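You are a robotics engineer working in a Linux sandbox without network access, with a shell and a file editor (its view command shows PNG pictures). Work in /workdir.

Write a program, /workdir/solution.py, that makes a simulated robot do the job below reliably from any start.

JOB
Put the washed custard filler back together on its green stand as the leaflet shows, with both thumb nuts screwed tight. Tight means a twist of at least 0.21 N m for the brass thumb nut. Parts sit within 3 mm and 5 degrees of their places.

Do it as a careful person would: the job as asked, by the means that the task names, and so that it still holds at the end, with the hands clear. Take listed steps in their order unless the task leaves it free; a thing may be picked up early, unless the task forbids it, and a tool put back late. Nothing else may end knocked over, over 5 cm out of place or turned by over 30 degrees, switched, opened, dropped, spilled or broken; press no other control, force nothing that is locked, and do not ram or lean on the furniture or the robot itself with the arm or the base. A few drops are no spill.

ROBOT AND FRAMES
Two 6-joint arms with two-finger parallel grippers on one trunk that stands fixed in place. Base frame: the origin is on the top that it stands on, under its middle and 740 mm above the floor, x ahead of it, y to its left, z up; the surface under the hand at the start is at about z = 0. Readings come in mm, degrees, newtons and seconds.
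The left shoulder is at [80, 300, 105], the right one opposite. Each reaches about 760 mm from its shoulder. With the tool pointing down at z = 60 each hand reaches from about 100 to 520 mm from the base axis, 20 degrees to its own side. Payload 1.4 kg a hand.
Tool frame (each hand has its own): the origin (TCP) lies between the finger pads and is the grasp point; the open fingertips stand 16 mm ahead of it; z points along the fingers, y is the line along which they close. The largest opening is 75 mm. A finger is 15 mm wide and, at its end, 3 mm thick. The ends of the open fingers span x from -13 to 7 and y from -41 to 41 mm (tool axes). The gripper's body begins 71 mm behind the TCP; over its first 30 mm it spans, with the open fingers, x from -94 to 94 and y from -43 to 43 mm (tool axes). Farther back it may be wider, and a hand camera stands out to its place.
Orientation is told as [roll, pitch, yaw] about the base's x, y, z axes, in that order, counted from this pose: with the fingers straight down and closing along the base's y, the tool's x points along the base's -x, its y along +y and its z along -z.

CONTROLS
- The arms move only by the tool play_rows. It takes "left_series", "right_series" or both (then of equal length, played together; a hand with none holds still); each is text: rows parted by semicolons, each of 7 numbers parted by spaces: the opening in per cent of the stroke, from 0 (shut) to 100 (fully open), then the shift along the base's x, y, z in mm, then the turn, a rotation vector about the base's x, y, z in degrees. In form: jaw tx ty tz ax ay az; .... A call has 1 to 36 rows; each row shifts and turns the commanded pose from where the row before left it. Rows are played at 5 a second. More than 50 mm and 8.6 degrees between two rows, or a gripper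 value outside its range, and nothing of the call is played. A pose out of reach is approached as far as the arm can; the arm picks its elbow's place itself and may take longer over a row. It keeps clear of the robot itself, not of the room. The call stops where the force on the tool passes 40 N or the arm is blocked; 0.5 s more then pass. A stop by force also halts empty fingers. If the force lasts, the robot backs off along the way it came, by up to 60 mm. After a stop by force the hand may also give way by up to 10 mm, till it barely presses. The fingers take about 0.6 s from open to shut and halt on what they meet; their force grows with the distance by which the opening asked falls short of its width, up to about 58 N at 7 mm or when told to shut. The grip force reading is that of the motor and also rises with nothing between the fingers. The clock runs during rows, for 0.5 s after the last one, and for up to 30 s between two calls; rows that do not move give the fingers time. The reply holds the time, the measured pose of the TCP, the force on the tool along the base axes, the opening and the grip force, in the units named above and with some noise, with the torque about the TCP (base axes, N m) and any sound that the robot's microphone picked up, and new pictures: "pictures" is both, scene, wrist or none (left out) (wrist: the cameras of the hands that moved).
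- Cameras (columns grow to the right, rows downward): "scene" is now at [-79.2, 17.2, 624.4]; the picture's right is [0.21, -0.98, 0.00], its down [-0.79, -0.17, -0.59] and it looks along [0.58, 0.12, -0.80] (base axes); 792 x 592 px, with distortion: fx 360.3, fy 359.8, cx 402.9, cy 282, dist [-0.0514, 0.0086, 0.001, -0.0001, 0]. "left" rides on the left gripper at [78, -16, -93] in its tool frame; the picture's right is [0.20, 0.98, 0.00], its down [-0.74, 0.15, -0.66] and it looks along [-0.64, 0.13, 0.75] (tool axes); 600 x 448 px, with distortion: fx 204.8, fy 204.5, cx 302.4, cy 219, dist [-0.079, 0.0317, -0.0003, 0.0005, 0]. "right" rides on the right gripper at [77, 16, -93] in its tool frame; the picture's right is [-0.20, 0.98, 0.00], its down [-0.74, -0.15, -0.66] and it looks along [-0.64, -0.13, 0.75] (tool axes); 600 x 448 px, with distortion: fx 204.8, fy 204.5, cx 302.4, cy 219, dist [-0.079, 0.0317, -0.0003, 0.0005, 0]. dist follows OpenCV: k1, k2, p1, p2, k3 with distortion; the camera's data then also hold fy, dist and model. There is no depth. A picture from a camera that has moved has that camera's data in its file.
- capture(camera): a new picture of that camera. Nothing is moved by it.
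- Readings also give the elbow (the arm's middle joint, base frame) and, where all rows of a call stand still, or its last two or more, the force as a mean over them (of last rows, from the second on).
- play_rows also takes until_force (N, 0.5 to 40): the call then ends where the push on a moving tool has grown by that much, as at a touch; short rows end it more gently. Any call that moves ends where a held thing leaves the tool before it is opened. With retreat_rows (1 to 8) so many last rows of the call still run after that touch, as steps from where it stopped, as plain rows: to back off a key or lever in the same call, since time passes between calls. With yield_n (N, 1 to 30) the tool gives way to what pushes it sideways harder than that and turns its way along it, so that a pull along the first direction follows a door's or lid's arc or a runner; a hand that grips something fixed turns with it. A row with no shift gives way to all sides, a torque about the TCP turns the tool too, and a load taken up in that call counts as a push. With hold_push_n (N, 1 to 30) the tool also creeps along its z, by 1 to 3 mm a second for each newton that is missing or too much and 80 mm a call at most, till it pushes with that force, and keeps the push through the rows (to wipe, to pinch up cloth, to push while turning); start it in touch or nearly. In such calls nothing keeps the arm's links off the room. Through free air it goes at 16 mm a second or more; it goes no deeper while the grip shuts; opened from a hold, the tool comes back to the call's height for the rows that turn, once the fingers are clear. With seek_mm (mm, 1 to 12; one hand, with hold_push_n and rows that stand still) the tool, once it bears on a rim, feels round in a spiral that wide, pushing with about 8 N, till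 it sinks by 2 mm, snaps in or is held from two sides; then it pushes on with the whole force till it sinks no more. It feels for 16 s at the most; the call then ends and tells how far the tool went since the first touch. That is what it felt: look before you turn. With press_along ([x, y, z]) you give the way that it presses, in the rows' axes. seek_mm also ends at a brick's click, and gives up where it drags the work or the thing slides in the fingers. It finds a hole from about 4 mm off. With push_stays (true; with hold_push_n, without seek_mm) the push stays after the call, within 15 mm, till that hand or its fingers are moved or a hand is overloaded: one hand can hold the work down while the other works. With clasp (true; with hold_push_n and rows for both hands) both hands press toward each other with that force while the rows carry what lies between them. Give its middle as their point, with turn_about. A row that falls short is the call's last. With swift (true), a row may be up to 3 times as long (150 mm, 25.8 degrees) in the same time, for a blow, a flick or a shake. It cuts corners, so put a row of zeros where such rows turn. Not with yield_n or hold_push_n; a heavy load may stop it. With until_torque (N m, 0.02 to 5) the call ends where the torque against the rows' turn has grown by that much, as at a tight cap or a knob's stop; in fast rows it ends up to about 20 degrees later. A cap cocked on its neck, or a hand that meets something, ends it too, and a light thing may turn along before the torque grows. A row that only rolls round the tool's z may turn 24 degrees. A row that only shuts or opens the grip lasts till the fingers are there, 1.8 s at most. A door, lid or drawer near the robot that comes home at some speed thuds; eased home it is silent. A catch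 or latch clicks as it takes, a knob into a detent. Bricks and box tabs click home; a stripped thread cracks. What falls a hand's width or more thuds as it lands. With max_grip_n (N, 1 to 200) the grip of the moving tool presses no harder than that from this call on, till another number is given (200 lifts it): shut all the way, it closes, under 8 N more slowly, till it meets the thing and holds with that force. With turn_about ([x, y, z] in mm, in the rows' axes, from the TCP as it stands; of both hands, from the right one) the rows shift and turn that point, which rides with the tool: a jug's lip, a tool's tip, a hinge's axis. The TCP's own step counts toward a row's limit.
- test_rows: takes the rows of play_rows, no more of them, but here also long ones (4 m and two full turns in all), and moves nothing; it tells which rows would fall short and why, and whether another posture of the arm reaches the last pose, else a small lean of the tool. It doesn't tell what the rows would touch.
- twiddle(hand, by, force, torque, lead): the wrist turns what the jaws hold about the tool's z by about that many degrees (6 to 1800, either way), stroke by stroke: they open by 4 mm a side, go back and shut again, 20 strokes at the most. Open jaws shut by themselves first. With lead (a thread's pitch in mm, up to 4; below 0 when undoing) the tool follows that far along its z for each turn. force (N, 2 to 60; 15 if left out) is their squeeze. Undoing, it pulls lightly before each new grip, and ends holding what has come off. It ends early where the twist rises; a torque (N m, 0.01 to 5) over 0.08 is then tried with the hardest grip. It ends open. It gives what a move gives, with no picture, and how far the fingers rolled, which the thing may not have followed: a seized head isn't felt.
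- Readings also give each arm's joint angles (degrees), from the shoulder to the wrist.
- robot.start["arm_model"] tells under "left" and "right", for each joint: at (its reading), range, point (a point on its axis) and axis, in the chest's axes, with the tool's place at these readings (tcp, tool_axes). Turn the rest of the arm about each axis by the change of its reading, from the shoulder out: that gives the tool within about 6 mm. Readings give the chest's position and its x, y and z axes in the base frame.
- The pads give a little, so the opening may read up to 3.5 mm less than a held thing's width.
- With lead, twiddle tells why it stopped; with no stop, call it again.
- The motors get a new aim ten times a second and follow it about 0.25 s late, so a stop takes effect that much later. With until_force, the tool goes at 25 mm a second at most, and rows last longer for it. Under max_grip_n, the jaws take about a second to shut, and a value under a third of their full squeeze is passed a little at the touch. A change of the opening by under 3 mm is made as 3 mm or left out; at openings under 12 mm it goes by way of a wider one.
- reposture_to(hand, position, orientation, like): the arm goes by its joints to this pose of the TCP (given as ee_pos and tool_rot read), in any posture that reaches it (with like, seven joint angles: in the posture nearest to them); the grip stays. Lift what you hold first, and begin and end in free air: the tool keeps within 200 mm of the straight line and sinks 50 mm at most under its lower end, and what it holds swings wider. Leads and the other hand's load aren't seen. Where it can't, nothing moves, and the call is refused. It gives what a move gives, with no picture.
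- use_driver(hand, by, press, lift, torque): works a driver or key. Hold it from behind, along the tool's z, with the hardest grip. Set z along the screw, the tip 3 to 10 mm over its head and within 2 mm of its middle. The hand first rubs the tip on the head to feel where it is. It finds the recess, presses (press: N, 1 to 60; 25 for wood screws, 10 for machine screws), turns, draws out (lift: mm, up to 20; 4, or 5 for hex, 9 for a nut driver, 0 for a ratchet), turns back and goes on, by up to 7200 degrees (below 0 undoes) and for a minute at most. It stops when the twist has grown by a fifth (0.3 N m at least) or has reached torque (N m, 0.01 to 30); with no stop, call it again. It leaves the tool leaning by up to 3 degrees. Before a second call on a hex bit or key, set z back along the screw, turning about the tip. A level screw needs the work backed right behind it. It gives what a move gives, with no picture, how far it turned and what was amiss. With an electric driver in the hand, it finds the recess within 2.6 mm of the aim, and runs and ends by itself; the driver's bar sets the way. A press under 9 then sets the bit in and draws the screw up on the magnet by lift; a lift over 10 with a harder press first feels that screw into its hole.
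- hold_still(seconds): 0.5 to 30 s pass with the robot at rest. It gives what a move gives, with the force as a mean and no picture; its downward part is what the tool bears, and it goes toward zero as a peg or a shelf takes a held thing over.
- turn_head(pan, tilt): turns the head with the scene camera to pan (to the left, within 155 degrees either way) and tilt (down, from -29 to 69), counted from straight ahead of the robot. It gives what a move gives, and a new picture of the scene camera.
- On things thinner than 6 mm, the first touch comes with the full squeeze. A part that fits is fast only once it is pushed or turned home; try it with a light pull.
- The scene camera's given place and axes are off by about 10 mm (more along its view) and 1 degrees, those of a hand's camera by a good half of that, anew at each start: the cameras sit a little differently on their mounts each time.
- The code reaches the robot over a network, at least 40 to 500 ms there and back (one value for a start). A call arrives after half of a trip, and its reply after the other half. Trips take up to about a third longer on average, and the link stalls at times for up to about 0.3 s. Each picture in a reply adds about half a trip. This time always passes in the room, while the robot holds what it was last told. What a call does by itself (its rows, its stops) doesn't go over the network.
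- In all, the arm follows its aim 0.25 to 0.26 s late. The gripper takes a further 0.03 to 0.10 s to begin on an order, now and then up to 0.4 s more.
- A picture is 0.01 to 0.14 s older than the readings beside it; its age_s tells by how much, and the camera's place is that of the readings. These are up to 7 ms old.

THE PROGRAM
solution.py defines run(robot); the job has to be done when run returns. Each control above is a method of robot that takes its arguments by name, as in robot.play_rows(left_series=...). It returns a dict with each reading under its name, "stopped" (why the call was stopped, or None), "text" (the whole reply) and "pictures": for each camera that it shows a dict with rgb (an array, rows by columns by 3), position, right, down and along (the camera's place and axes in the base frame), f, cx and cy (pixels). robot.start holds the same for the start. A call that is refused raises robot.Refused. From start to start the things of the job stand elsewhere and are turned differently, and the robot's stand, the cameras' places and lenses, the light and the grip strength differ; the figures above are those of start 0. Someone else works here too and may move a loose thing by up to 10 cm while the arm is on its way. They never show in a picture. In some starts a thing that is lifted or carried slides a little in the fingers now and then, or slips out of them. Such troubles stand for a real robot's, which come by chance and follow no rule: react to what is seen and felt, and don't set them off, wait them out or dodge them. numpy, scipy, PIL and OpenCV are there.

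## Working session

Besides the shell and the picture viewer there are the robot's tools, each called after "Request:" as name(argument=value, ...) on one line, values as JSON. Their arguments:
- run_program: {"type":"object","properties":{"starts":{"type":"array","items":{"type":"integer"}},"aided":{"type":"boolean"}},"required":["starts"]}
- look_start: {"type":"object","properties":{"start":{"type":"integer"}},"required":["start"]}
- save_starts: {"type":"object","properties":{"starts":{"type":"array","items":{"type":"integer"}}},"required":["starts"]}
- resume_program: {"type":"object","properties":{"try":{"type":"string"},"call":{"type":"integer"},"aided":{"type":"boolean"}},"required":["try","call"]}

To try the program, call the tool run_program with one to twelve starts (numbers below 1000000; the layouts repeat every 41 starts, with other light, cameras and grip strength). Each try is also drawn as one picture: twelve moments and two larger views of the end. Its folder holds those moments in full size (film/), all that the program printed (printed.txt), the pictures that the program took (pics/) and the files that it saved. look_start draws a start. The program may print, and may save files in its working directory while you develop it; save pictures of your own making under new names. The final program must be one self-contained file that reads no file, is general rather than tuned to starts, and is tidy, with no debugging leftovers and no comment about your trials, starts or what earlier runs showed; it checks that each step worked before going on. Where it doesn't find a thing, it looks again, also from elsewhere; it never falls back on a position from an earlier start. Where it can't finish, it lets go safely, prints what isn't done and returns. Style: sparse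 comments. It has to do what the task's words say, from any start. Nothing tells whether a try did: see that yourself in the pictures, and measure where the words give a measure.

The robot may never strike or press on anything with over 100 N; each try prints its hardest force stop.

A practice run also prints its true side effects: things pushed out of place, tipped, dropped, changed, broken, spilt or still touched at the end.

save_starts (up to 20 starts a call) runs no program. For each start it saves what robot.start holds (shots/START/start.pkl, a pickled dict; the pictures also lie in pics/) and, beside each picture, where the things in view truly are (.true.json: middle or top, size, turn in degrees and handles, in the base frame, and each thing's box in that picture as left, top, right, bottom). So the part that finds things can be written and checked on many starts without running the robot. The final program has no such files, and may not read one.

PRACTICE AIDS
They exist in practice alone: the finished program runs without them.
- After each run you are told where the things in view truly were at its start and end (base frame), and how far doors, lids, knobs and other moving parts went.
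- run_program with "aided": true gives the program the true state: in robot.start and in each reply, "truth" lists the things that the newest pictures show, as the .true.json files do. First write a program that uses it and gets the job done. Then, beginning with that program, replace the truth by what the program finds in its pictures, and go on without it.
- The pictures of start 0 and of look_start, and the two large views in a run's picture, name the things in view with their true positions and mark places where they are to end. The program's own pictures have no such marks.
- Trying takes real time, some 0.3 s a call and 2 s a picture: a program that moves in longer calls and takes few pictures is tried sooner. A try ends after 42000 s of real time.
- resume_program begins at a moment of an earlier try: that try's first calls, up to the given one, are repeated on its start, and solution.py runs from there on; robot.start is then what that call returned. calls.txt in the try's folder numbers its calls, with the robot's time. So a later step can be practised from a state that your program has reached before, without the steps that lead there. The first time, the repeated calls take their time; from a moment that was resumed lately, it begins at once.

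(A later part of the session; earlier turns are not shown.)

```bash
cd /workdir && cat src/p1_geo.py src/p2_shapes.py
```

```text
"""Puts the custard filler together on its stand.

Parts are found by fitting their outlines to the pictures. The stand doubles as the gauge by
which the errors of arms and cameras are learned. Units are mm and degrees throughout.
"""
from collections import namedtuple
from functools import lru_cache
from itertools import chain, permutations, product

import cv2
import numpy as np
from scipy.spatial import ConvexHull
from scipy.spatial.transform import Rotation

RNG = np.random.default_rng(0)
UP = np.array([0., 0., 1.])


# ---------------------------------------------------------------- poses

def pose(p=(0, 0, 0), R=np.eye(3)):
    M = np.eye(4)
    M[:3, :3], M[:3, 3] = R, p
    return M


def inverse(M):
    return pose(-M[:3, :3].T @ M[:3, 3], M[:3, :3].T)


def apply(M, X):
    return np.asarray(X, float) @ M[:3, :3].T + M[:3, 3]


def about(axis, angle):
    c, s = np.cos(np.radians(angle)), np.sin(np.radians(angle))
    i, j = (axis + 1) % 3, (axis + 2) % 3
    R = np.eye(3)
    R[i, i], R[i, j], R[j, i], R[j, j] = c, -s, s, c
    return R


def turn(vector):
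    return Rotation.from_rotvec(vector, degrees=True).as_matrix()


def nudge(M, d):
    """M shifted by d[:3] and turned by d[3:] about its own origin, in the outer axes."""
    return pose(M[:3, 3] + d[:3], turn(d[3:]) @ M[:3, :3])


def offset(A, B):
    """The d for which nudge(B, d) is A."""
    spin = Rotation.from_matrix(A[:3, :3] @ B[:3, :3].T).as_rotvec(degrees=True)
    return np.r_[A[:3, 3] - B[:3, 3], spin]


def shifted(M, d):
    return pose(M[:3, 3] + d, M[:3, :3])


def heading(v):
    return np.degrees(np.arctan2(v[1], v[0]))


def lean(M):
    return np.degrees(np.arccos(np.clip(M[2, 2], -1, 1)))


def length(v):
    return np.linalg.norm(v, axis=-1)


def spread(*sigmas):
    return np.diag(np.square(np.array(sigmas, float)))


# ---------------------------------------------------------------- kinematics

SIDES = {'left': 1, 'right': -1}
FLIP = np.diag([-1., 1., -1.])
TCP = np.array([-44, 0, -166.3])
FOREARM = np.array([245., 0., 60.])
Q_MIN = np.array([-144., -84., 22., -84., 6., -114.7])
Q_MAX = np.array([169., 114., 171., 84.8, 174., 114.7])


def links(side, q):
    """Poses of upper arm, forearm, wrist and tool."""
    R = about(2, -side * q[0])
    upper = pose([60, 300 * side, 105] + 20 * R[:, 0], R @ about(1, q[1]))
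    fore = pose(apply(upper, 264 * UP), R @ about(1, q[1] + q[2] - 90))
    wrist = pose(apply(fore, FOREARM), R @ about(1, q[1] + q[2] + q[3] - 180))
    R = wrist[:3, :3] @ about(0, side * (q[4] - 90)) @ about(2, side * q[5])
    return upper, fore, wrist, pose(apply(wrist, -74 * UP) + R @ TCP, R @ FLIP)


def forward(side, q):
    return links(side, q)[3]


def joints(side, M):
    """Joint angles for tool poses (..., 4, 4); NaN beyond the arm's length."""
    R = M[..., :3, :3] @ FLIP
    w = M[..., :3, 3] - R @ TCP - [60, 300 * side, 105]
    swing = np.arctan2(w[..., 1], w[..., 0])
    c, s = np.cos(swing)[..., None], np.sin(swing)[..., None]
    outward, across = c * R[..., 0, :] + s * R[..., 1, :], c * R[..., 1, :] - s * R[..., 0, :]
    pitch = np.arctan2(outward[..., 2], R[..., 2, 2])
    x = np.hypot(w[..., 0], w[..., 1]) - 20 + 74 * np.sin(pitch)
    z = w[..., 2] + 74 * np.cos(pitch)
    fore = length(FOREARM)
    k = (x * x + z * z - 264 ** 2 - fore ** 2) / (2 * 264 * fore)
    bend = np.arccos(np.where(abs(k) < 1, k, np.nan))
    shoulder = np.arctan2(x, z) - np.arctan2(fore * np.sin(bend), 264 + fore * np.cos(bend))
    elbow = bend + np.arctan2(FOREARM[2], FOREARM[0])
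    return np.degrees(np.stack([
        -side * swing, shoulder, elbow, pitch + np.pi - shoulder - elbow,
        np.pi / 2 - side * np.arcsin(np.clip(across[..., 2], -1, 1)),
        side * np.arctan2(across[..., 0], across[..., 1])], -1))


# ---------------------------------------------------------------- shapes

def ring(r, z, y=0):
    a = np.linspace(0, 2 * np.pi, int(np.clip(2 * r, 10, 32)), endpoint=False)
    return np.c_[r * np.cos(a), y + r * np.sin(a), z + 0 * a, -np.sin(a), np.cos(a), 0 * a]


def line(a, b, step=7):
    a, d = np.array(a, float), np.subtract(b, a)
    n = int(np.clip(length(d) / step, 1, 40))
    return np.c_[a + np.outer((np.arange(n) + .5) / n, d), np.tile(d / length(d), (n, 1))]


def border(half_x, half_y, z, corner=3):
    x, y = half_x - corner, half_y - corner
    return [line([s * half_x, -y, z], [s * half_x, y, z]) for s in (-1, 1)] + \
           [line([-x, s * half_y, z], [x, s * half_y, z], 4) for s in (-1, 1)]


def box(xs, ys, zs):
    return np.array(list(product(xs, ys, zs)), float)


def turned(profile, y=0):
    return [(*a, *b, y) for a, b in zip(profile, profile[1:]) if b[1] > a[1]]


def skin(corners, step):
    """Points spread over the convex hull of the corners."""
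    points = []
    for a, b, c in corners[ConvexHull(corners).simplices]:
        n = int(length(np.array([a - b, b - c, c - a])).max() / step * 2) + 1
        i, j = np.triu_indices(n + 1)
        points.append(a + np.outer(i, b - a) / n + np.outer(n - j, c - a) / n)
    points = np.vstack(points)
    first = np.unique(np.round(points / step), axis=0, return_index=True)[1]
    return np.vstack([corners, points[first]])


class Shape:
    """Upright cones (r0, z0, r1, z1, y) and convex hulls, with the edges that a camera sees."""

    def __init__(self, cones=(), hulls=(), edges=(), colour=None, painted=None, clear=False, step=8):
        self.cones = np.array(cones, float).reshape(-1, 5)
        self.planes = [np.unique(ConvexHull(h).equations.round(6), axis=0) for h in hulls]
        self.edges = np.vstack([np.zeros((0, 6)), *edges])
        self.colour, self.painted, self.clear = colour, painted or self, clear
        rims = [np.vstack([ring(r0, z0, y), ring(r1, z1, y)])[:, :3] for r0, z0, r1, z1, y in cones]
        self.pieces, self.step = [*rims, *hulls], step
        self.corners = np.vstack(self.pieces)
        self.low, self.high = self.corners.min(0), self.corners.max(0)
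        self.centre, self.radius = (self.low + self.high) / 2, length(self.high - self.low) / 2
        self.probes = RNG.uniform(self.low - 9, self.high + 9, (260, 3))

    @lru_cache(maxsize=None)
    def surface(self):
        return np.vstack([skin(piece, self.step) for piece in self.pieces])

    def gap(self, X):
        gaps = [(X @ p[:, :3].T + p[:, 3]).max(1) for p in self.planes]
        for r0, z0, r1, z1, y in self.cones:
            out = np.hypot(X[:, 0], X[:, 1] - y) - np.interp(X[:, 2], (z0, z1), (r0, r1))
            over = np.maximum(z0 - X[:, 2], X[:, 2] - z1)
            gaps.append(np.where((out > 0) & (over > 0), np.hypot(out, over), np.maximum(out, over)))
        return np.min(gaps, 0)

    def hides(self, X, eye, margin=-.15):
        D = eye - X + 1e-7
        hit = np.zeros(len(X), bool)
        for p in self.planes:
            rate = D @ p[:, :3].T
            t = (margin - X @ p[:, :3].T - p[:, 3]) / rate
            hit |= np.where(rate < 0, t, 0).max(1).clip(0) < np.where(rate > 0, t, 1).min(1).clip(None, 1)
        if len(self.cones):
            r0, z0, r1, z1, y = self.cones.T[:, :, None]
            ends = (z0 - margin - X[:, 2]) / D[:, 2], (z1 + margin - X[:, 2]) / D[:, 2]
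            near, far = np.minimum(*ends).clip(0), np.maximum(*ends).clip(None, 1)
            slope, x, y = (r1 - r0) / (z1 - z0), X[:, 0], X[:, 1] - y
            r, dr = r0 + margin + slope * (X[:, 2] - z0), slope * D[:, 2]
            a, b = D[:, 0] ** 2 + D[:, 1] ** 2 - dr ** 2, x * D[:, 0] + y * D[:, 1] - r * dr
            t = np.array([near, far, np.clip(-b / a.clip(1e-9), near, far)])
            hit |= ((near < far) & (((a * t + 2 * b) * t).min(0) + x * x + y * y < r * r)).any(0)
        return hit

    def outline(self, eye):
        """Points and directions of the edges and silhouettes that can be seen from eye."""
        curves = [self.edges]
        for r0, z0, r1, z1, y in self.cones:
            e = eye - [0, y, 0]
            c = (r0 + (r1 - r0) * (e[2] - z0) / (z1 - z0)) / np.hypot(*e[:2])
            if abs(c) < .9 and z1 - z0 > 3:
                for a in np.arctan2(e[1], e[0]) + np.arccos(c) * np.array([-1, 1]):
                    d = np.array([np.cos(a), np.sin(a), 0])
                    curves.append(line(d * r0 + [0, y, z0], d * r1 + [0, y, z1], 3))
        curves = np.vstack(curves)
        return curves if self.clear else curves[~self.hides(curves[:, :3], eye)]


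def lathe(profile, rings=(), **more):
    return Shape(turned(profile), edges=[ring(*p) for p in rings], **more)


def strip(half_x, half_y, height, holes, colour, corner=3):
    edges = [edge for z in (0, height) for edge in border(half_x, half_y, z, corner) + [ring(r, z, y) for r, y in holes]]
    return Shape(hulls=[box((-half_x, half_x), (-half_y, half_y), (0, height))], edges=edges, colour=colour)


STATIONS, STUDS = (-76, 0, 76), (-122, 122)
SHELF, STUD_TOP = 80, 168
FOOT = box((-55, 55), (-140, 140), (0, 8))
STAND = Shape(
    [c for y in STUDS for c in turned([(9, 8), (9, 66), (4, 66), (4, 167), (3, STUD_TOP)], y)],
    [FOOT, box((-27, 27), (-136, 136), (66, SHELF))],
    border(55, 140, 0, 14) + border(55, 140, 8, 14) + border(27, 136, 66) + border(27, 136, SHELF)
    + [ring(11.5, SHELF, y) for y in STATIONS] + [ring(3, STUD_TOP, y) for y in STUDS],
    'green', Shape(hulls=[FOOT]))
STUD_HOLES = [(4.4, y) for y in STUDS]
PISTON_HEAD = [(14, 0), (16, 4), (16, 13), (6, 13), (6, 33.4), (21, 33.4), (21, 42.5)]
SHAPES = {
    'gasket': strip(26, 136, 4, [(11.9, y) for y in STATIONS] + STUD_HOLES, 'blue'),
    'plate': strip(26, 136, 6, [(16.5, y) for y in STATIONS] + STUD_HOLES, 'steel'),
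    'bar': strip(14, 100, 18, [(4.8, y) for y in STATIONS], 'walnut', 8),
    'nozzle': lathe([(6, 0), (11.5, 16), (11.5, 36), (16, 36), (16, 48), (14.3, 51)],
                    [(6, 0), (16, 36), (14.3, 51), (14.3, 51), (5.9, 51), (5.9, 51), (5.9, 51)], colour='white'),
    'valve': lathe([(2, 0), (3.6, 3.3), (3.6, 21.7), (8.8, 21.7), (8.8, 32.6), (7, 34.8)],
                   [(2, 0), (8.8, 21.7), (8.8, 32.6), (7, 34.8)], colour='red'),
    'barrel': lathe([(21.5, 0), (21.5, 62)], [(21.5, 0), (21.5, 62), (17.8, 62)], colour='amber'),
    'nut': lathe([(8.8, 0), (8.8, 5), (14, 5), (14, 17)], [(8.8, 0), (14, 5), (14, 17), (4.2, 17), (4.2, 17)],
                 colour='brass'),
    'piston': lathe(PISTON_HEAD + [(8, 42.5), (8, 69.5), (4.2, 69.5), (4.2, 84), (2.2, 87)],
                    [(14, 0), (16, 13), (21, 33.4), (21, 42.5), (8, 42.5), (8, 69.5)],
                    colour='black', painted=lathe(PISTON_HEAD)),
    'rack': strip(55.5, 100, 46, [], 'beech'),
}

# Each row: which finger (0 is the body), then both ends of an edge of the right gripper.
GRIPPER_EDGES = np.array([
    (-1, 8.3, -1.0, 9.7, 8.2, -4.3, -8.7), (-1, 7.7, -5.2, -12.4, 6.7, -23.5, -53.1),
    (-1, -7.7, 0.8, 10.5, -51.1, -2.1, -36.6), (-1, 3.7, -0.1, 15.1, -4.7, -0.1, 14.9),
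    (1, 1.5, 0, 14.4, -12.6, 0.1, 4.6), (1, -17.4, 0.2, -1.7, -50.1, 2.5, -36.6),
    (1, 8.3, 2.5, 9.4, 7.9, 6.6, -12.6), (1, 6.9, 8.1, -15.5, 3.6, 27.3, -54.3),
    (1, 6.3, 25.2, -55.8, 6.4, 25.2, -62.3), (-1, 6.6, -22.5, -57, 7.3, -21.7, -70.4),
    (0, -10.2, 4.1, -66.7, -12.2, 27.8, -66.2), (0, -7.2, -41.4, -82.9, -7.2, -41.5, -86.9),
    (0, -8.1, 36, -81.4, -9.8, 36.4, -84.9)])
# Sections of a finger: z, its x range, its thickness.
FINGER = [(15.5, (-6, 6), 2.5), (9, (-10, 8.3), 3), (-11, (-26, 8.3), 7), (-55, (-68, 8), 27), (-72, (-90, 8), 27)]
PAD = np.array([0., 0., 9.])
MOUNTS = {1: pose([76.5, -16.4, -94.4], turn([-34.36, -27.94, 74.7])),
          -1: pose([77.9, 15.8, -94.0], turn([-29.5, -36.23, 96.82]))}


@lru_cache(maxsize=None)
def fingers(opening):
    sections = [[box(xs, (s * opening / 2, s * (opening / 2 + thick)), [z]) for z, xs, thick in FINGER]
                for s in (-1, 1)]
    return Shape(hulls=[np.vstack(part) for f in sections for part in (f[:3], f[2:])], step=7)


@lru_cache(maxsize=None)
def palm(side):
    barrel = np.vstack([ring(30, -90)[::3, :3], ring(30, -190)[::3, :3]]) - [44, 0, 0]
    return Shape(hulls=[box((-94, 8), (-43, 43), (-90, -66)), barrel], step=10)


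@lru_cache(maxsize=None)
def camera(side):
    body = apply(MOUNTS[side], box((-15, 15), (-15, 15), (-28, 2)))
    return Shape(hulls=[body, np.vstack([body[0::2] / 2 + body.mean(0) / 2, box([-16], (-8, 8), (-150, -100))])])


def gripper_edges(side, opening):
    shift = np.outer(GRIPPER_EDGES[:, 0], [0, opening / 2, 0])
    ends = [(GRIPPER_EDGES[:, k:k + 3] + shift) * [1, -side, 1] for k in (1, 4)]
    return Shape(hulls=[np.vstack(ends)], edges=[line(a, b, 2.5) for a, b in zip(*ends)], clear=True)


LINKS = [Shape(hulls=[box((-34, 34), (-36, 36), (-30, 230)), box((-42, 42), (-48, 48), (190, 305))], step=22),
         Shape(hulls=[box((-35, 75), (-45, 45), (-35, 98)), box((60, 275), (-32, 32), (28, 92))], step=22),
         Shape(hulls=[box((-36, 36), (-36, 36), (-105, 30))], step=16)]
PEDESTAL = Shape([(44, 0, 44, 50, 0), (52, 50, 52, 135, 0)], [box((-38, 38), (-102, 102), (0, 12))])
MAST = Shape([(46, 0, 46, 25, 0)], [np.vstack([box((-25, 25), (-25, 25), [0]), box((-130, -60), (-30, 30), [560])])])
RAILS = Shape(hulls=[box((-125, 100), (y - 10, y + 10), (0, 16)) for y in (-38, 38)], colour='beech', edges=[
    line([-125, y, 16], [100, y, 16]) for y in (-48, -28, 28, 48)] + [
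    line([x, y - 9, 16], [x, y + 9, 16], 3) for x in (-125, 100) for y in (-38, 38)])
LEAFLET = Shape(
    hulls=[np.vstack([box((0, 190), (-212, 212), [0]), box((152, 162), (-212, 212), [264])])], clear=True,
    edges=[line([x, -208, z], [x, 208, z]) for x, z in ((0, 0), (152, 264))]
    + [line([0, y, 0], [152, y, 264]) for y in (-212, 212)])
WALL = Shape(hulls=[box((-500, 500), (0, 60), (0, 700))])
DOT = Shape(hulls=[box((-1, 1), (-1, 1), (-1, 1))])
```

```bash
cd /workdir && cat src/p3_vision.py
```

```text
# ---------------------------------------------------------------- vision

# log red/green, log blue/green and log brightness against the table: middle, then half width.
COLOURS = {
    'green': ((-.47, -.15, -1.15), (.26, .17, .8)), 'blue': ((-.6, .58, -.7), (.35, .33, .8)),
    'red': ((1.15, -.25, -1.5), (.6, .35, 1.)), 'walnut': ((.43, -.42, -1.1), (.15, .2, .6)),
    'beech': ((.26, -.39, -.55), (.11, .15, .55)), 'brass': ((.38, -.85, -1.15), (.28, .4, .85)),
    'amber': ((.2, -.48, -.45), (.15, .38, .55)), 'steel': ((.05, -.11, -.55), (.07, .075, .45)),
    'black': ((0, 0, -2.3), (.25, .25, 1.05)),
}


def blur(image, sigma):
    return cv2.GaussianBlur(image, (0, 0), sigma)


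def sample(image, u):
    u = u.astype(np.float32)
    return cv2.remap(image, u[..., 0], u[..., 1], cv2.INTER_LINEAR, borderMode=cv2.BORDER_REPLICATE)


class View:
    """A picture, the camera's pose, and the bodies (shape, pose) that may hide things in it."""

    def __init__(self, picture, M, bodies=()):
        self.pose, self.bodies = M, list(bodies)
        self.focal = np.array([picture['f'], picture['fy']])
        self.middle = np.array([picture['cx'], picture['cy']])
        self.lens = np.array(picture['dist'], float)
        self.image = blur(np.asarray(picture['rgb'])[..., :3].astype(np.float32), .6)
        self.maps = {}

    def project(self, X):
        c = apply(inverse(self.pose), X)
        p = c[..., :2] / c[..., 2:].clip(1e-3)
        x, y = p[..., 0], p[..., 1]
        r = np.minimum(x * x + y * y, 5)
        k1, k2, p1, p2, k3 = self.lens
        g = 1 + r * (k1 + r * (k2 + r * k3))
        bent = x * g + 2 * p1 * x * y + p2 * (r + 2 * x * x), y * g + p1 * (r + 2 * y * y) + 2 * p2 * x * y
        return np.stack(bent, -1) * self.focal + self.middle

    def frames(self, X, border=5):
        u = self.project(X)
        return ((u > border) & (u < np.array(self.image.shape[1::-1]) - 1 - border)).all(-1)

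    def shows(self, X):
        ok = self.frames(X)
        for shape, M in self.bodies:
            if ok.any():
                local = inverse(M)
                ok[ok] = ~shape.hides(apply(local, X[ok]), apply(local, self.pose[:3, 3]), .6)
        return ok

    def normals(self, X, D):
        u = self.project(X)
        t = self.project(X + .05 * D) - u
        return u, t[:, ::-1] * [1, -1] / (length(t)[:, None] + 1e-9)

    def cached(self, key, make):
        if key not in self.maps:
            self.maps[key] = make()
        return self.maps[key]

    def tones(self):
        L = np.log(self.image + 6)
        some = L[::4, ::4].reshape(-1, 3)
        bright = some[(np.ptp(some, axis=1) < .25) & (some[:, 1] >= np.percentile(some[:, 1], 60))]
        L -= np.median(bright if len(bright) > 50 else some, 0)
        return np.dstack([L[..., 0] - L[..., 1], L[..., 2] - L[..., 1], L[..., 1]])

    def likeness(self, colour):
        tones = self.cached('tones', self.tones)
        if colour == 'white':
            small = np.uint8(self.image[::3, ::3, 1].clip(0, 255))
            around = cv2.resize(cv2.medianBlur(small, 25), tones.shape[1::-1])
            brighter = np.log((self.image[..., 1] + 6) / (around + 6.))
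            return np.float32((brighter / .12).clip(0, 1) * (length(tones[..., :2]) < .1))
        middle, width = np.float32(COLOURS[colour])
        return 1 / (1 + np.square((tones - middle) / width).sum(2) ** 3)

    def tint(self, colour, sigma):
        return self.cached((colour, sigma), lambda: blur(self.cached(colour, lambda: self.likeness(colour)), sigma))

    def directions(self):
        """Edge direction as a doubled angle, of length near 1 on a clear edge."""
        L = np.log(self.image + 25)
        gx, gy = cv2.Sobel(L, -1, 1, 0) / 8, cv2.Sobel(L, -1, 0, 1) / 8
        xx, yy, xy = (gx * gx).sum(2), (gy * gy).sum(2), (gx * gy).sum(2)
        return np.dstack([xx - yy, 2 * xy]) / (xx + yy + .02 ** 2)[..., None]

    def grain(self, sigma):
        return self.cached(sigma, lambda: blur(self.cached('directions', self.directions), sigma))

    def nearest_edges(self, u, n, reach):
        """Signed distance along n to the edge nearest each pixel u, and a weight for it."""
        t = np.arange(-reach - 1, reach + 1.01, .5)
        across = u[:, None] + t[:, None] * n[:, None]
        along = (n[:, ::-1] * [1, -1])[:, None]
        profile = sum(sample(self.image, across + k * along) for k in (-1, 0, 1)) / 3
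        slope = length(profile[:, 2:] - profile[:, :-2])
        a, b, c = slope[:, :-2], slope[:, 1:-1], slope[:, 2:]
        at = t[2:-2] + .25 * (a - c) / np.minimum(a - 2 * b + c, -1e-6)
        weight = ((b >= a) & (b > c)) * b * b / (b * b + 60)
        best = np.arange(len(u)), (weight * np.exp(-(t[2:-2] / reach) ** 2)).argmax(1)
        return np.where(weight[best] > 0, at[best], 0), weight[best]


def visible_edges(view, shape, M):
    curves = shape.outline(apply(inverse(M), view.pose[:3, 3]))
    X, D = apply(M, curves[:, :3]), curves[:, 3:] @ M[:3, :3].T
    seen = view.shows(X)
    return X[seen], D[seen], seen.mean() if len(seen) else 0.


def colour_probes(view, shape, M):
    """Points that should show the shape's colour, and points around them that should not."""
    eye, P = apply(inverse(M), view.pose[:3, 3]), shape.painted.probes
    inside = shape.painted.hides(2 * P - eye, eye)
    usable = view.shows(apply(M, P))
    if shape.painted is not shape:
        usable &= ~shape.hides(P + 25 * (eye - P) / length(eye - P)[:, None], eye)
    return apply(M, P[usable & inside]), apply(M, P[usable & ~inside])


def rate(view, shape, M, nudges=np.zeros((1, 6)), sigma=.5):
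    """For each nudge of M: how well the edges match, how well the colour does, and the share in sight."""
    turns = turn(nudges[:, 3:]).transpose(0, 2, 1)

    def pixels(X):
        return view.project((X - M[:3, 3]) @ turns + M[:3, 3] + nudges[:, None, :3])

    X, D, share = visible_edges(view, shape, M)
    edge, colour = np.zeros((2, len(nudges)))
    if len(X) < 6:
        return edge, colour, 0.
    skip = len(X) // 160 + 1 if len(nudges) > 1 else 1
    X, n = X[::skip], view.normals(X[::skip], D[::skip])[1]
    doubled = np.c_[n[:, 0] ** 2 - n[:, 1] ** 2, 2 * n[:, 0] * n[:, 1]]
    edge = (sample(view.grain(sigma), pixels(X)) * doubled).sum(2).mean(1)
    if shape.colour:
        for points, sign in zip(colour_probes(view, shape, M), (1, -.6)):
            if len(points):
                colour += sign * sample(view.tint(shape.colour, sigma), pixels(points)).mean(1)
    return edge, colour, share


def search(views, shape, M, cov, count=400, rounds=4):
    """The best matching pose near M, by narrowing rounds of random tries."""
    start, loose = M, np.linalg.inv(cov)
    scale = max(view.focal[0] / length(view.pose[:3, 3] - M[:3, 3]) for view in views)
    for _ in range(rounds):
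        blurred = scale * (np.sqrt(np.trace(cov[:3, :3])) + np.radians(np.sqrt(cov[5, 5])) * shape.radius / 2) / 5
        sigma = min((.5, 1, 2, 4), key=lambda s: abs(np.log(s / blurred)))
        nudges = RNG.multivariate_normal(np.zeros(6), cov, count)
        nudges[0] = 0
        away = nudges + offset(M, start)
        score, total = -.002 * (away @ loose * away).sum(1), 0.
        rated = [rate(view, shape, M, nudges, sigma) for view in views]
        total = sum(share for _, _, share in rated) + 1e-6
        score += sum((edge + .6 * colour) * share for edge, colour, share in rated) / total
        best = nudges[np.argsort(-score)[:max(6, count // 40)]]
        M, cov = nudge(M, (best[0] + best.mean(0)) / 2), np.cov(best.T) + cov / 12
    return M


def fit(views, shape, M, prior, cov, reaches=(4, 3, 2, 2)):
    """Refines M on the edges, given a prior pose; also returns what the pictures alone tell of it."""
    loose, known = np.linalg.inv(cov), np.zeros((6, 6))
    for reach in reaches:
        rows = [np.zeros((0, 8))]
        for view in views:
            X, D, _ = visible_edges(view, shape, M)
            if len(X):
                u, n = view.normals(X, D)
                slope = np.stack([((view.project(X + .01 * e) - u) * n).sum(1) for e in np.eye(3)], 1) / .01
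                rows.append(np.c_[slope, np.radians(np.cross(X - M[:3, 3], slope)),
                                  np.transpose(view.nearest_edges(u, n, reach))])
        rows = np.vstack(rows)
        J, miss, weight = rows[:, :6], rows[:, 6], rows[:, 7]
        d = np.zeros(6)
        for width in reach * np.array([1, .5, .3, .25, .25]):
            w = weight / (1 + ((miss - J @ d) / width) ** 2) / .8 ** 2
            known = J.T @ (J * w[:, None])
            d = np.linalg.solve(known + loose, J.T @ (w * miss) + loose @ offset(prior, M))
        M = nudge(M, d)
    return M, known


def quality(views, shape, M):
    """Edge match, colour match, and the greatest share in sight."""
    rated = np.array([[*np.ravel(r[:2]), r[2]] for r in (rate(view, shape, M) for view in views)])
    weight = rated[:, 2] ** 2 + 1e-9
    return (*(weight @ rated[:, :2] / weight.sum()), rated[:, 2].max())


def locate(views, shape, M, cov, **effort):
    return fit(views, shape, search(views, shape, M, cov, **effort), M, cov)[0]


def patches(view, colour, height, size, count):
    """Places (x, y, yaw) where an oblong of this colour and size may lie at this height."""
    cell = 2 if colour == 'white' else 4
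    x, y = np.mgrid[-60:760:cell, -700:860:cell].astype(float)
    grid = np.dstack([x, y, 0 * x + height])
    long = size[1] > 60
    yaws, heat = np.arange(0, 180, 6) if long else np.zeros(1), []
    if colour == 'white':
        tones = sample(view.cached('tones', view.tones), view.project(grid))
        bright, bore = (cv2.morphologyEx(tones[..., 2], kind, cv2.getStructuringElement(cv2.MORPH_ELLIPSE, (n, n)))
                        for kind, n in ((cv2.MORPH_TOPHAT, 23), (cv2.MORPH_BLACKHAT, 9)))
        pale = blur(np.float32((length(tones[..., :2]) < .12) & (tones[..., 2] > -1)), 4) ** 3
        heat = [(blur(bright.clip(0, .4), 4) + blur(bore.clip(0, .5), 1.5)) * pale * view.frames(grid)]
    else:
        top = np.float32(sample(view.tint(colour, 1), view.project(grid)) * view.frames(grid))
        n = int(np.hypot(*size) / 2 / cell) + 4
        square = np.dstack([*np.mgrid[-n:n + 1, -n:n + 1] * cell, np.zeros((2 * n + 1,) * 2)])
        for yaw in yaws:
            out = (abs(square @ about(2, yaw))[..., :2] - np.divide(size, 2)).max(2)
            core, rim = out <= 0, (out > 3) & (out < 15)
            heat.append(cv2.filter2D(top, -1, np.float32(core / core.sum() - .8 * rim / rim.sum())))
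    best, heat = np.argmax(heat, 0), np.float32(np.max(heat, 0))
    peaks = (heat >= cv2.dilate(heat, np.ones((9, 9)))) & (heat > .1)
    if not long:
        peaks[peaks] = view.shows(grid[peaks])
    order = np.argsort(-heat[peaks])[:count]
    return np.c_[x[peaks], y[peaks], yaws[best[peaks]]][order]
```

```bash
cd /workdir && cat src/p4_rig.py
```

```text
# ---------------------------------------------------------------- calibration

class Calibration:
    """Kalman filter over each arm's joint offsets, their drift, backlash, camera mount and base, over the
    scene camera's mount, and over the stand's pose."""

    SCENE, STAND = slice(60, 66), slice(66, 72)
    DRIFT = np.array([.04, .12, .12, .12, .06, .06])

    def __init__(self):
        arm = [1.2, 1.2, 1.2, 3, 3, 3, *self.DRIFT, .06, .03, .03, .03, .04, .04,
               5, 3.5, 5.5, .5, .5, .5, 8, 8, 5, .8, .8, .1]
        self.P = spread(*arm, *arm, 10, 10, 15, 1.2, 1.2, 1.2, 40, 40, .1, .03, .03, 8)
        self.x = np.zeros(72)
        for side in SIDES.values():
            self.x[self.block(side, 2)] = .2, .06, .06, .06, .1, .1
        self.origin = pose()

    @staticmethod
    def block(side, k):
        start = 15 * (1 - side) + 6 * k
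        return slice(start, start + 6)

    def error(self, side, pull, x=None):
        fixed, drift, backlash = ((self.x if x is None else x)[self.block(side, k)] for k in range(3))
        return fixed + drift - backlash * pull

    def mount(self, side, x=None):
        return nudge(MOUNTS[side], (self.x if x is None else x)[self.block(side, 3)])

    def base(self, side, x=None):
        foot = pose([60, 300 * side, 0])
        return nudge(foot, (self.x if x is None else x)[self.block(side, 4)]) @ inverse(foot)

    def stand(self, x=None):
        return nudge(self.origin, (self.x if x is None else x)[self.STAND])

    def moved(self, side, degrees):
        keep, block = np.exp(-degrees / 60), self.block(side, 1)
        self.x[block] *= keep
        self.P[block] *= keep
        self.P[:, block] *= keep
        self.P[block, block] += spread(*self.DRIFT) * (1 - keep ** 2)

    def loosen(self, shift, spin):
        self.P[self.STAND, self.STAND] += spread(shift, shift, 0, 0, 0, spin)

    def linearise(self, model, x):
        M = model(x)
        return M, np.transpose([offset(model(x + .01 * e), M) / .01 for e in np.eye(len(x))])

    def measure(self, view, shape, eye, thing, least=.45):
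        """Fits the shape, whose pose is thing(x), in a view from eye(x), and learns from it."""
        view.pose = eye(self.x)

        def model(x):
            return view.pose @ inverse(eye(x)) @ thing(x)

        expected, H = self.linearise(model, self.x)
        floor = spread(.1, .1, .1, .04, .04, .04)
        cov = H @ self.P @ H.T + floor
        wide = np.trace(cov[:3, :3]) > 3 ** 2
        for effort in (1, 3) if wide else (0, 1):
            M = search([view], shape, expected, cov * (1.5 if wide else 9), 900 * effort, 6) if effort else expected
            M, known = fit([view], shape, M, expected, 9 * cov, (4, 3, 2, 2) if effort else (3, 2, 2))
            edge, _, share = quality([view], shape, M)
            miss = offset(M, expected)
            if edge > least and share > .12 and miss @ np.linalg.solve(9 * cov, miss) < 12:
                break
        else:
            return False
        noise = np.linalg.inv(known + np.linalg.inv(9 * cov)) + floor
        x = self.x
        for _ in range(3 if wide else 1):
            predicted, H = self.linearise(model, x) if x is not self.x else (expected, H)
            gain = self.P @ H.T @ np.linalg.inv(H @ self.P @ H.T + noise)
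            x = self.x + gain @ (offset(M, predicted) + H @ (x - self.x))
        self.x, self.P = x, self.P - gain @ H @ self.P
        self.P = (self.P + self.P.T) / 2
        view.pose = eye(self.x)
        return True


# ---------------------------------------------------------------- arms

WEIGHTS = {'plate': 1.5, 'gasket': .5, 'bar': .6}


class Trouble(Exception):
    pass


class Arm:
    """Moves in joint space and feeds forward the sag and friction that it learns per joint."""

    SLACK = np.array([.35, 1.05, 1.25, .9, .65, .85])
    STIFFNESS = np.array([1.4, 1.4, 1.4, .17, .17, .087])

    def __init__(self, robot, name, calibration):
        self.robot, self.name, self.side, self.calibration = robot, name, SIDES[name], calibration
        self.lag = np.c_[np.zeros(6), self.SLACK]
        self.lag_cov = np.array([spread(.6, .2 * slack) for slack in self.SLACK])
        self.jaw, self.held, self.grip, self.taken = 75., None, None, None
        self.read(robot.start)
        self.anchor()

    def anchor(self):
        self.aim, self.sent = self.q.copy(), forward(self.side, self.q)

    def read(self, reply):
        self.reply = reply
        R = Rotation.from_euler('xyz', reply[self.name + '_tool_rot'], degrees=True).as_matrix()
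        self.q = joints(self.side, pose(reply[self.name + '_ee_pos'], R @ FLIP))
        self.opening = reply[self.name + '_opening']
        self.force = np.array(reply[self.name + '_ft_force'])
        self.moment = np.array(reply[self.name + '_moment'])

    def pull(self):
        return (self.aim - self.q) / self.SLACK

    def angles(self):
        return self.q + self.calibration.error(self.side, self.pull())

    def tool(self):
        return self.reach(self.angles())

    def reach(self, q):
        return self.calibration.base(self.side) @ forward(self.side, q)

    def solve(self, M):
        return joints(self.side, inverse(self.calibration.base(self.side)) @ M)

    def limits(self):
        shift = self.calibration.error(self.side, 0) - self.lag[:, 0]
        return Q_MIN + shift, Q_MAX + shift

    def room(self, q):
        low, high = self.limits()
        return np.nan_to_num(np.minimum(q - low, high - q).min(-1), nan=-90)

    def within(self, q):
        low, high = self.limits()
        return q.clip(low + 2, high - 2)

    def outward(self, X):
        d = (X - [60, 300 * self.side, 0]) * [1, 1, 0]
        return d / length(d)[..., None]

    def leaned(self, tools, angles, pivot, sideways):
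        """Tool poses leaned outward about a point of the tool; if sideways, only along the line of the grip."""
        R = tools[:, :3, :3]
        point = tools[:, :3, 3] + R @ pivot
        way = self.outward(point)
        if sideways:
            way = R[:, :, 1] * np.sign((R[:, :, 1] * way).sum(1))[:, None]
        tools = tools.copy()
        tools[:, :3, :3] = turn(np.cross(way, UP) * np.reshape(angles, (-1, 1))) @ R
        tools[:, :3, 3] = point - tools[:, :3, :3] @ pivot
        return tools

    def eased(self, M, most, pivot=PAD, sideways=False):
        """M, leaned as little as it takes to be in reach."""
        angles = np.arange(0, most + .1, .5)
        tools = self.leaned(np.tile(M, (len(angles), 1, 1)), angles, pivot, sideways)
        return tools[self.room(self.solve(tools)).clip(None, 2).argmax()]

    def span(self):
        return self.opening if self.held else self.jaw

    def hand(self, M, opening):
        return [(fingers(round(opening)), M), (palm(self.side), M), (camera(self.side), M)]

    def bodies(self, q=None, opening=None):
        *frames, M = self.calibration.base(self.side) @ links(self.side, self.angles() if q is None else q)
        return self.hand(M, self.opening if opening is None else opening) + list(zip(LINKS, frames))

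    def play(self, aims=(), still=0, jaws=None, picture=False, **options):
        """Sends joint aims as rows, whose shifts count in tenths of a millimetre; tells whether they all ran."""
        rows, start, ran = [], self.q, True
        aims = np.clip([*aims, *[aims[-1] if len(aims) else self.aim] * still], Q_MIN, Q_MAX)
        for before, aim, jaw in zip([self.aim, *aims], aims, [self.jaw] * len(aims) if jaws is None else jaws):
            d = offset(forward(self.side, aim), forward(self.side, before))
            rows += [(jaw, q) for q in np.linspace(before, aim, int(max(length(d[:3]) / 44, length(d[3:]) / 7.8)) + 2)[1:]]
        while rows and ran:
            series, sent = [], self.sent
            for jaw, aim in rows[:36]:
                d = offset(forward(self.side, aim), sent)
                d = np.r_[d[:3].round(1), d[3:].round(2)]
                series.append(' '.join(f'{v:.2f}' for v in (jaw / .75, *d)))
                sent = nudge(sent, d)
            rows = rows[36:]
            self.read(self.robot.play_rows(**{self.name + '_series': ';'.join(series)}, **options,
                                           pictures='wrist' if picture and not rows else 'none'))
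            self.jaw, self.aim, self.sent = jaw, aim, sent
            ran = not self.reply['stopped'] and not any('out of reach' in key for key in self.reply)
        if not ran:
            self.anchor()
        self.calibration.moved(self.side, abs(self.q - start).max())
        self.lag_cov[:, 0, 0] += min(abs(self.q - start).max() / 60, .5) ** 2 * np.array([.1, 1, 1, .6, .3, .1])
        return ran

    def aims(self, path, push=0., twist=0.):
        """Aims that make the joints follow a path of true angles, and the way each goes last."""
        path = np.asarray(path)
        steps = np.diff(np.vstack([self.angles(), path]), axis=0)
        ways = np.sign(steps) * (abs(steps) > .012)
        for k in range(1, len(ways)):
            ways[k] = np.where(ways[k], ways[k], ways[k - 1])
        loads = np.broadcast_arrays(push, twist, path[:, 0])[:2]
        lead = self.lag[:, 0] + self.lag[:, 1] * ways + [self.bend(*row) for row in zip(path, *loads)]
        return path - self.calibration.error(self.side, lead / self.SLACK) + lead, ways[-1]

    def bend(self, q, push=0., twist=0.):
        """How far the aims must lead to carry the load, push down (N) and twist about the vertical (N m)."""
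        point, lift = pose(PAD), -push
        if self.held:
            point, lift = self.grip @ pose(self.held.shape.centre), lift + WEIGHTS.get(self.held.kind, 0)
        if not (lift or twist):
            return np.zeros(6)
        M = forward(self.side, q) @ point
        J = np.array([offset(forward(self.side, q + .01 * e) @ point, M) for e in np.eye(6)]) / .01
        return (np.degrees(J[:, 2]) * lift / 1000 + J[:, 5] * twist) / self.STIFFNESS

    def follow(self, path, still=1, **options):
        """Follows a path through free air and learns from where the joints come to rest."""
        aims, ways = self.aims(path)
        sag = self.bend(path[-1])
        travel = abs(np.diff(np.vstack([self.angles(), path]), axis=0)).sum(0)
        if not self.play(aims, still, **options):
            return False
        for j in np.flatnonzero((travel > .5) & (ways != 0) & (self.force[2] < 6)):
            h = np.array([1, ways[j]])
            miss = self.aim[j] - self.q[j] - sag[j] - h @ self.lag[j]
            P = self.lag_cov[j] + spread(.4, .3) * max(abs(miss) - .3, 0) ** 2
            gain = P @ h / (h @ P @ h + .13 ** 2)
            self.lag[j] += gain * miss
            self.lag_cov[j] = P - np.outer(gain, h @ P) + spread(.04, .02)
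        self.lag[:, 1] = self.lag[:, 1].clip(.4 * self.SLACK, 2 * self.SLACK)
        return True

    def straight(self, A, B, step):
        d = offset(B, A)
        n = int(max(length(d[:3]), 3 * length(d[3:])) / step) + 1
        path = self.solve(np.array([nudge(A, d * k) for k in np.linspace(0, 1, n + 1)[1:]]))
        if self.room(path).min() < -3:
            raise Trouble('a straight move is out of reach')
        return path

    def swing(self, stops):
        """A path through joint-space stops that starts and ends gently."""
        stops = np.array(stops)
        cost = [max(*abs(b - a) / 6, length(offset(forward(self.side, b), forward(self.side, a))[:3]) / 32, 1e-3)
                for a, b in zip(stops, stops[1:])]
        along = np.r_[0, np.cumsum(cost)]
        t = np.linspace(0, 1, int(1.3 * along[-1]) + 4)[1:]
        t = (.35 * t + .65 * t * t * (3 - 2 * t)) * along[-1]
        return np.transpose([np.interp(t, along, column) for column in stops.T])

    def run_up(self, M):
        """Joint angles from which every joint comes onto M the way that it goes on downwards."""
        goal = self.solve(M)
        down = self.solve(shifted(M, -5 * UP)) - goal
        return goal - np.where(abs(down) > .05, np.sign(down), 1) * np.maximum(abs(down), .7), goal

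    def settle(self, M, tolerance, point=(0, 0, 8), tries=4, picture=False):
        """Brings the tool to M, coming from above, till the given points of it are near enough."""
        point = np.atleast_2d(point)
        for _ in range(tries):
            start, goal = self.run_up(M)
            if not self.room(goal) > -3:
                raise Trouble('a place is out of reach')
            back = np.linspace(self.angles(), start, int(abs(start - self.angles()).max() / 1.5) + 3)[1:]
            self.follow([*back, *np.linspace(start, goal, 6)], picture=picture)
            miss = apply(self.tool(), point) - apply(M, point)
            if length(miss[:, :2]).max() < tolerance and abs(miss[:, 2]).max() < 1 + tolerance:
                return True
        return False

    def set_jaw(self, opening, force=200, picture=False):
        self.jaw = opening
        self.play(still=3, max_grip_n=force, picture=picture)

    def picture(self):
        if self.name not in self.reply.get('pictures', {}):
            self.play(still=1, picture=True)
        return self.reply['pictures'][self.name]

    def eye(self):
        """The camera's present pose as a function of the calibration."""
        q, pull, known = self.q, self.pull(), self.calibration
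        side = self.side
        return lambda x: known.base(side, x) @ forward(side, q + known.error(side, pull, x)) @ known.mount(side, x)

    def relax(self):
        """Takes back the part of the aim that presses on something."""
        rest = self.q + self.lag[:, 0] + self.bend(self.q)
        rest += np.clip(self.aim - rest, -.5 * self.lag[:, 1], .5 * self.lag[:, 1])
        self.play(np.linspace(self.aim, rest, int(abs(rest - self.aim).max() / 2) + 2)[1:])

    def shift(self, M, step=1.5, still=1, **options):
        """Moves straight to M where something may be touched on the way."""
        return self.play(self.aims(self.straight(self.tool(), M, step))[0], still, **options)
```

```bash
cd /workdir && cat src/p5_world.py
```

```text
# ---------------------------------------------------------------- what is where

# Kind: how many, height of its foot, height and size of its coloured patch, least edge and colour match.
KINDS = {
    'gasket': (1, 16, 20, (52, 272), .6, .5), 'plate': (1, 16, 22, (52, 272), .52, .4),
    'rack': (1, 0, 40, (111, 200), .5, .5), 'bar': (1, 3, 15, (28, 200), .5, .35),
    'valve': (3, 24, 55, (18, 18), .33, .3), 'piston': (3, 0, 25, (44, 44), .48, .45),
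    'barrel': (3, 0, 31, (48, 48), .5, .5), 'nut': (2, 0, 12, (28, 28), .7, .4),
    'nozzle': (3, 0, 51, (32, 32), .52, .35),
}
STRIPS = ('gasket', 'plate', 'bar')
# How far each kind is tipped over in the ways that it can come to rest.
ATTITUDES = {'gasket': (0,), 'plate': (0,), 'rack': (0,), 'bar': (0, 90, 45, -45), 'valve': (0, 88, 180),
             'piston': (0, 80, 110), 'barrel': (0, 90), 'nut': (0, 90, 180), 'nozzle': (0, 78, 180)}


def lying(kind, tilt):
    """The pose of a part that rests on z = 0, tipped so far, with its middle over the origin."""
    shape, R = SHAPES[kind], about(1, tilt)
    return pose([*-(R @ shape.centre)[:2], -(shape.corners @ R[2]).min()], R)


class Part:
    def __init__(self, kind, M, match=0.):
        self.kind, self.shape, self.pose, self.match = kind, SHAPES[kind], M, match
        self.seat = self.arm = self.origin = None
        self.home = self.doubted = False
        self.seen_from, self.failed = np.inf, []

    def middle(self):
        return apply(self.pose, self.shape.centre)

    def over(self, tool):
        """How far the part stands above the finger ends."""
        return apply(self.pose, self.shape.corners)[:, 2].max() - apply(tool, [0, 0, 16])[2]


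class Obstacles:
    """Bodies (shape, pose) or (shape, pose, extra room to be left)."""

    def __init__(self, bodies):
        self.shapes = [body[0] for body in bodies]
        self.local = np.array([inverse(body[1]) for body in bodies])
        self.room = np.array([sum(body[2:]) for body in bodies])
        self.low, self.high = (np.array([getattr(s, end) for s in self.shapes]) for end in ('low', 'high'))

    def gap(self, bodies, enough=30., floor=True):
        """The least distance of the bodies from these obstacles and from the table."""
        least = enough
        for shape, M in bodies:
            if floor:
                least = min(least, apply(M, shape.corners)[:, 2].min())
            c = (self.local @ M @ np.r_[shape.centre, 1])[:, :3]
            for k in np.flatnonzero(length(c - c.clip(self.low, self.high)) - shape.radius < max(least, 0) + self.room):
                X, reach = apply(self.local[k] @ M, shape.surface()), max(least, 0) + self.room[k]
                X = X[((X > self.low[k] - reach) & (X < self.high[k] + reach)).all(1)]
                if len(X):
                    least = min(least, self.shapes[k].gap(X).min() - self.room[k])
        return least


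class World:
    def __init__(self, robot):
        self.robot, self.calibration = robot, Calibration()
        self.arms = [Arm(robot, name, self.calibration) for name in SIDES]
        self.parts, self.fixtures, self.ghosts = [], {}, []
        self.has_stand, self.bound = False, 470.

    def bodies(self, skip=(), stand=True):
        """Everything known but the arms' moving links."""
        M = self.calibration.stand()
        for part in self.parts:
            if part.arm:
                part.pose = part.arm.tool() @ part.arm.grip
            elif part.seat is not None:
                part.pose = M @ part.seat
        return [*((PEDESTAL, self.calibration.base(side) @ pose([60, 300 * side, 0])) for side in SIDES.values()), *self.fixtures.values(),
                *[(STAND, M)] * (stand and self.has_stand), *((p.shape, p.pose) for p in self.parts if p not in skip)]

    def obstacles(self, arm, skip=(), other_at=None):
        """What an arm has to keep off, with the room that the robot's own guard asks for."""
        other = self.arms[arm is self.arms[0]].bodies(other_at)
        things = [(shape, M, 20 * (shape is PEDESTAL)) for shape, M in self.bodies([arm.held, *skip])]
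        return [*things, *((*body, 35) for body in other), (MAST, pose(), 14), (WALL, pose([300, self.bound, 0]))]

    def keep_bound(self):
        """The arms stay within a hand's width of where things are known to stand."""
        self.bound = max([self.bound] + [part.middle()[1] + part.shape.radius / 2 + 52 for part in self.parts])

    def scene_view(self, picture):
        given = pose(picture['position'], Rotation.from_matrix(
            np.transpose([picture[axis] for axis in ('right', 'down', 'along')])).as_matrix())
        view = View(picture, given)
        view.eye = lambda x: given @ nudge(pose(), x[Calibration.SCENE])
        view.own, view.blurred = [body for arm in self.arms for body in arm.bodies()], True
        return view

    def wrist_view(self, arm):
        view = View(arm.picture(), pose())
        view.eye, view.blurred = arm.eye(), False
        view.pose = view.eye(self.calibration.x)
        view.mounted = [shape for shape, _ in arm.hand(pose(), arm.opening)[:2]]
        view.side, view.own = arm.side, self.arms[arm is self.arms[0]].bodies()
        return view

    def prepare(self, view, skip=(), stand=True):
        view.pose = view.eye(self.calibration.x)
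        view.bodies = view.own + self.bodies([*skip, *(part for part in self.parts if part.doubted)], stand)
        if not view.blurred:
            tool = view.pose @ inverse(self.calibration.mount(view.side))
            view.bodies += [(shape, tool) for shape in view.mounted]
        return view

    def gauge_gripper(self, arm):
        known = self.calibration
        return known.measure(View(arm.picture(), pose()), gripper_edges(arm.side, arm.opening),
                             lambda x: known.mount(arm.side, x), lambda x: pose())

    def gauge(self, view):
        known = self.calibration
        return known.measure(self.prepare(view, stand=False), STAND, view.eye, known.stand, .4)

    def find_stand(self, view):
        self.prepare(view, stand=False)
        for x, y, yaw in patches(view, 'green', 8, (70, 280), 3):
            M = locate([view], STAND, pose([x, y, 0], about(2, yaw)), spread(15, 20, 6, .5, .5, 4), count=800)
            if min(quality([view], STAND, M)[:2]) > .45:
                known = self.calibration
                known.origin, known.x[known.STAND] = pose([*M[:2, 3], 0], about(2, heading(M[:3, 0]))), 0
                known.loosen(30, 6)
                self.has_stand = True
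                return self.gauge(view)
        return False

    def find_leaflet(self, view):
        shape, found = LEAFLET, []
        self.fixtures.pop('leaflet', None)
        self.prepare(view)
        for x, y in product(range(450, 700, 50), range(-300, 400, 60)):
            M = search([view], shape, pose([x, y, 0]), spread(20, 25, 1, .3, .3, 2), 150, 3)
            edge, _, share = quality([view], shape, M)
            found.append((edge * min(share, .7), len(found), M))
        score, _, M = max(found)
        if score > .25:
            self.fixtures['leaflet'] = shape, locate([view], shape, M, spread(5, 5, 1, .3, .3, 1))
        return score > .25

    def find_rails(self, views):
        plate = next(part for part in self.parts if part.kind == 'plate')
        for view in views:
            self.prepare(view)
        starts = [pose([*plate.pose[:2, 3], 0], plate.pose[:3, :3] @ about(2, yaw)) for yaw in (0, 180)]
        found = [locate(views, RAILS, M, spread(15, 15, .5, .2, .2, 2)) for M in starts]
        M = max(found, key=lambda M: sum(quality(views, RAILS, M)[:2]))
        if quality(views, RAILS, M)[0] > .4:
            self.fixtures['rails'] = RAILS, M

    def count(self, kind):
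        return sum(part.kind == kind and not part.doubted for part in self.parts)

    def missing(self):
        return [kind for kind, (count, *_) in KINDS.items() if self.count(kind) < count]

    def match(self, views, kind, M, expected=False):
        """How well a part of this kind at M fits the pictures; below 1 it is not there."""
        edge, colour, share = quality(views, SHAPES[kind], M)
        edge, colour = edge / KINDS[kind][4], colour / KINDS[kind][5]
        return max(min(edge, (edge + colour) / 2, 1.3 * colour), .8 * edge * expected) * min(1, share / .45)

    def discover(self, view, kind):
        count, foot, height, size = KINDS[kind][:4]
        shape, found = SHAPES[kind], []
        self.prepare(view)
        long = size[1] > 60
        for x, y, yaw in patches(view, shape.colour, height, size, 4 if long else 24):
            if MAST.gap(np.array([[x, y, 0]]))[0] < 15:
                continue
            cov = spread(12, 20, 6, 3 if kind == 'bar' else .5, .5, 4) if long else spread(10, 10, .7, .4, .4, .1)
            M = locate([view], shape, pose([x, y, foot], about(2, yaw)), cov, count=400 if long else 120, rounds=3 + long)
            found.append(Part(kind, M, self.match([view], kind, M)))
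        for part in sorted(found, key=lambda p: -p.match):
            known = [(p.shape, p.pose) for p in self.parts if (p.kind, kind) != ('rack', 'valve') and not p.doubted]
            known += self.bodies(self.parts)
            known = Obstacles(known)
            alone = known.gap([(shape, part.pose)], 0, False) > -10 and known.gap([(DOT, pose(part.middle()))], 1, False) > 0
            ghost = any(k == kind and length(X - part.middle()) < 25 for k, X in self.ghosts)
            if part.match > 1 and self.count(kind) < count and alone and not (ghost and view.blurred):
                self.adopt(part)

    def adopt(self, part):
        doubted = [p for p in self.parts if p.kind == part.kind and p.doubted]
        if doubted:
            old = min(doubted, key=lambda p: length(p.middle() - part.middle()))
            part.failed = old.failed
            self.parts.remove(old)
        self.parts.append(part)
        self.keep_bound()

    def doubt(self, part):
        """Marks a part as missing; its last place stays an obstacle till it is found."""
        self.ghosts.append((part.kind, part.middle()))
        if part.pose[2, 3] > 40:
            part.pose = pose([*part.pose[:2, 3], 0], part.pose[:3, :3])
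        part.doubted, part.seat, part.home = True, None, False

    def scan(self, view):
        for kind in self.missing():
            self.discover(view, kind)
            if kind == 'plate' and self.count('plate') and 'rails' not in self.fixtures:
                self.find_rails([view])

    def refine(self, view, part, sigma):
        """Looks for a loose part near where it was seen; tells whether it is there."""
        self.prepare(view, [p for p in self.parts if p is part or (p.kind, part.kind) == ('valve', 'rack')])
        if part.kind in STRIPS or lean(part.pose) > 20:
            cov = spread(sigma, sigma, 3, 2, 2, max(sigma / 2, 2))
        else:
            cov = spread(sigma, sigma, 1.5, .4, .4, 2 if part.kind == 'rack' else .1)
        M = locate([view], part.shape, part.pose, cov, count=int(40 * sigma) + 100)
        match = self.match([view], part.kind, M, True)
        if match > .9:
            part.pose, part.match = M, match
        return match > .9

    def review(self, view, reach=330):
        """Improves the loose parts that a hand's picture shows well."""
        for part in self.parts:
            distance = length(part.middle() - view.pose[:3, 3])
            if part.seat is None and part.arm is None and not part.doubted and distance < min(reach, part.seen_from + 30):
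                if visible_edges(self.prepare(view, [part]), part.shape, part.pose)[2] > .6:
                    if self.refine(view, part, 6):
                        part.seen_from = distance

    def weigh(self, view, arm):
        """Measures how the held part sits in the fingers; tells whether it was seen there."""
        part, tool = arm.held, view.pose @ inverse(self.calibration.mount(arm.side))
        self.prepare(view, [part])
        expected = tool @ arm.taken
        lever = np.eye(6)
        lever[:3, 3:] = np.radians(np.cross(np.eye(3), expected[:3, 3] - apply(tool, PAD)).T)
        lever = lever @ np.kron(np.eye(2), tool[:3, :3])
        snug, slid = (lever @ spread(*s) @ lever.T for s in ((1.2, .4, 1, 1, 2.5, 1), (5, .6, 5, 1.5, 10, 1.5)))
        M = fit([view], part.shape, tool @ arm.grip, expected, snug, (3, 2, 2))[0]
        N = locate([view], part.shape, tool @ arm.grip, slid, count=600, rounds=5)
        near, far = (quality([view], part.shape, option)[0] for option in (M, N))
        if far > near + .06:
            M, near = N, far
            arm.taken = inverse(tool) @ N
        if near > .3:
            arm.grip = inverse(tool) @ M
        return near > .3

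    def seated(self, view, part, seat, proud):
        """Where the part is in the stand's frame, if it is seen on its seat or up to so far above it."""
        self.prepare(view, [part])
        found = []
        for height in np.arange(0, proud + 1, 5.):
            M = self.calibration.stand() @ shifted(seat, height * UP)
            M = locate([view], part.shape, M, spread(.8, .8, 3, 1, 1, .3), count=150, rounds=3)
            found.append((quality([view], part.shape, M)[0], height, M))
        edge, _, M = max(found)
        return inverse(self.calibration.stand()) @ M if edge > .33 else None
```

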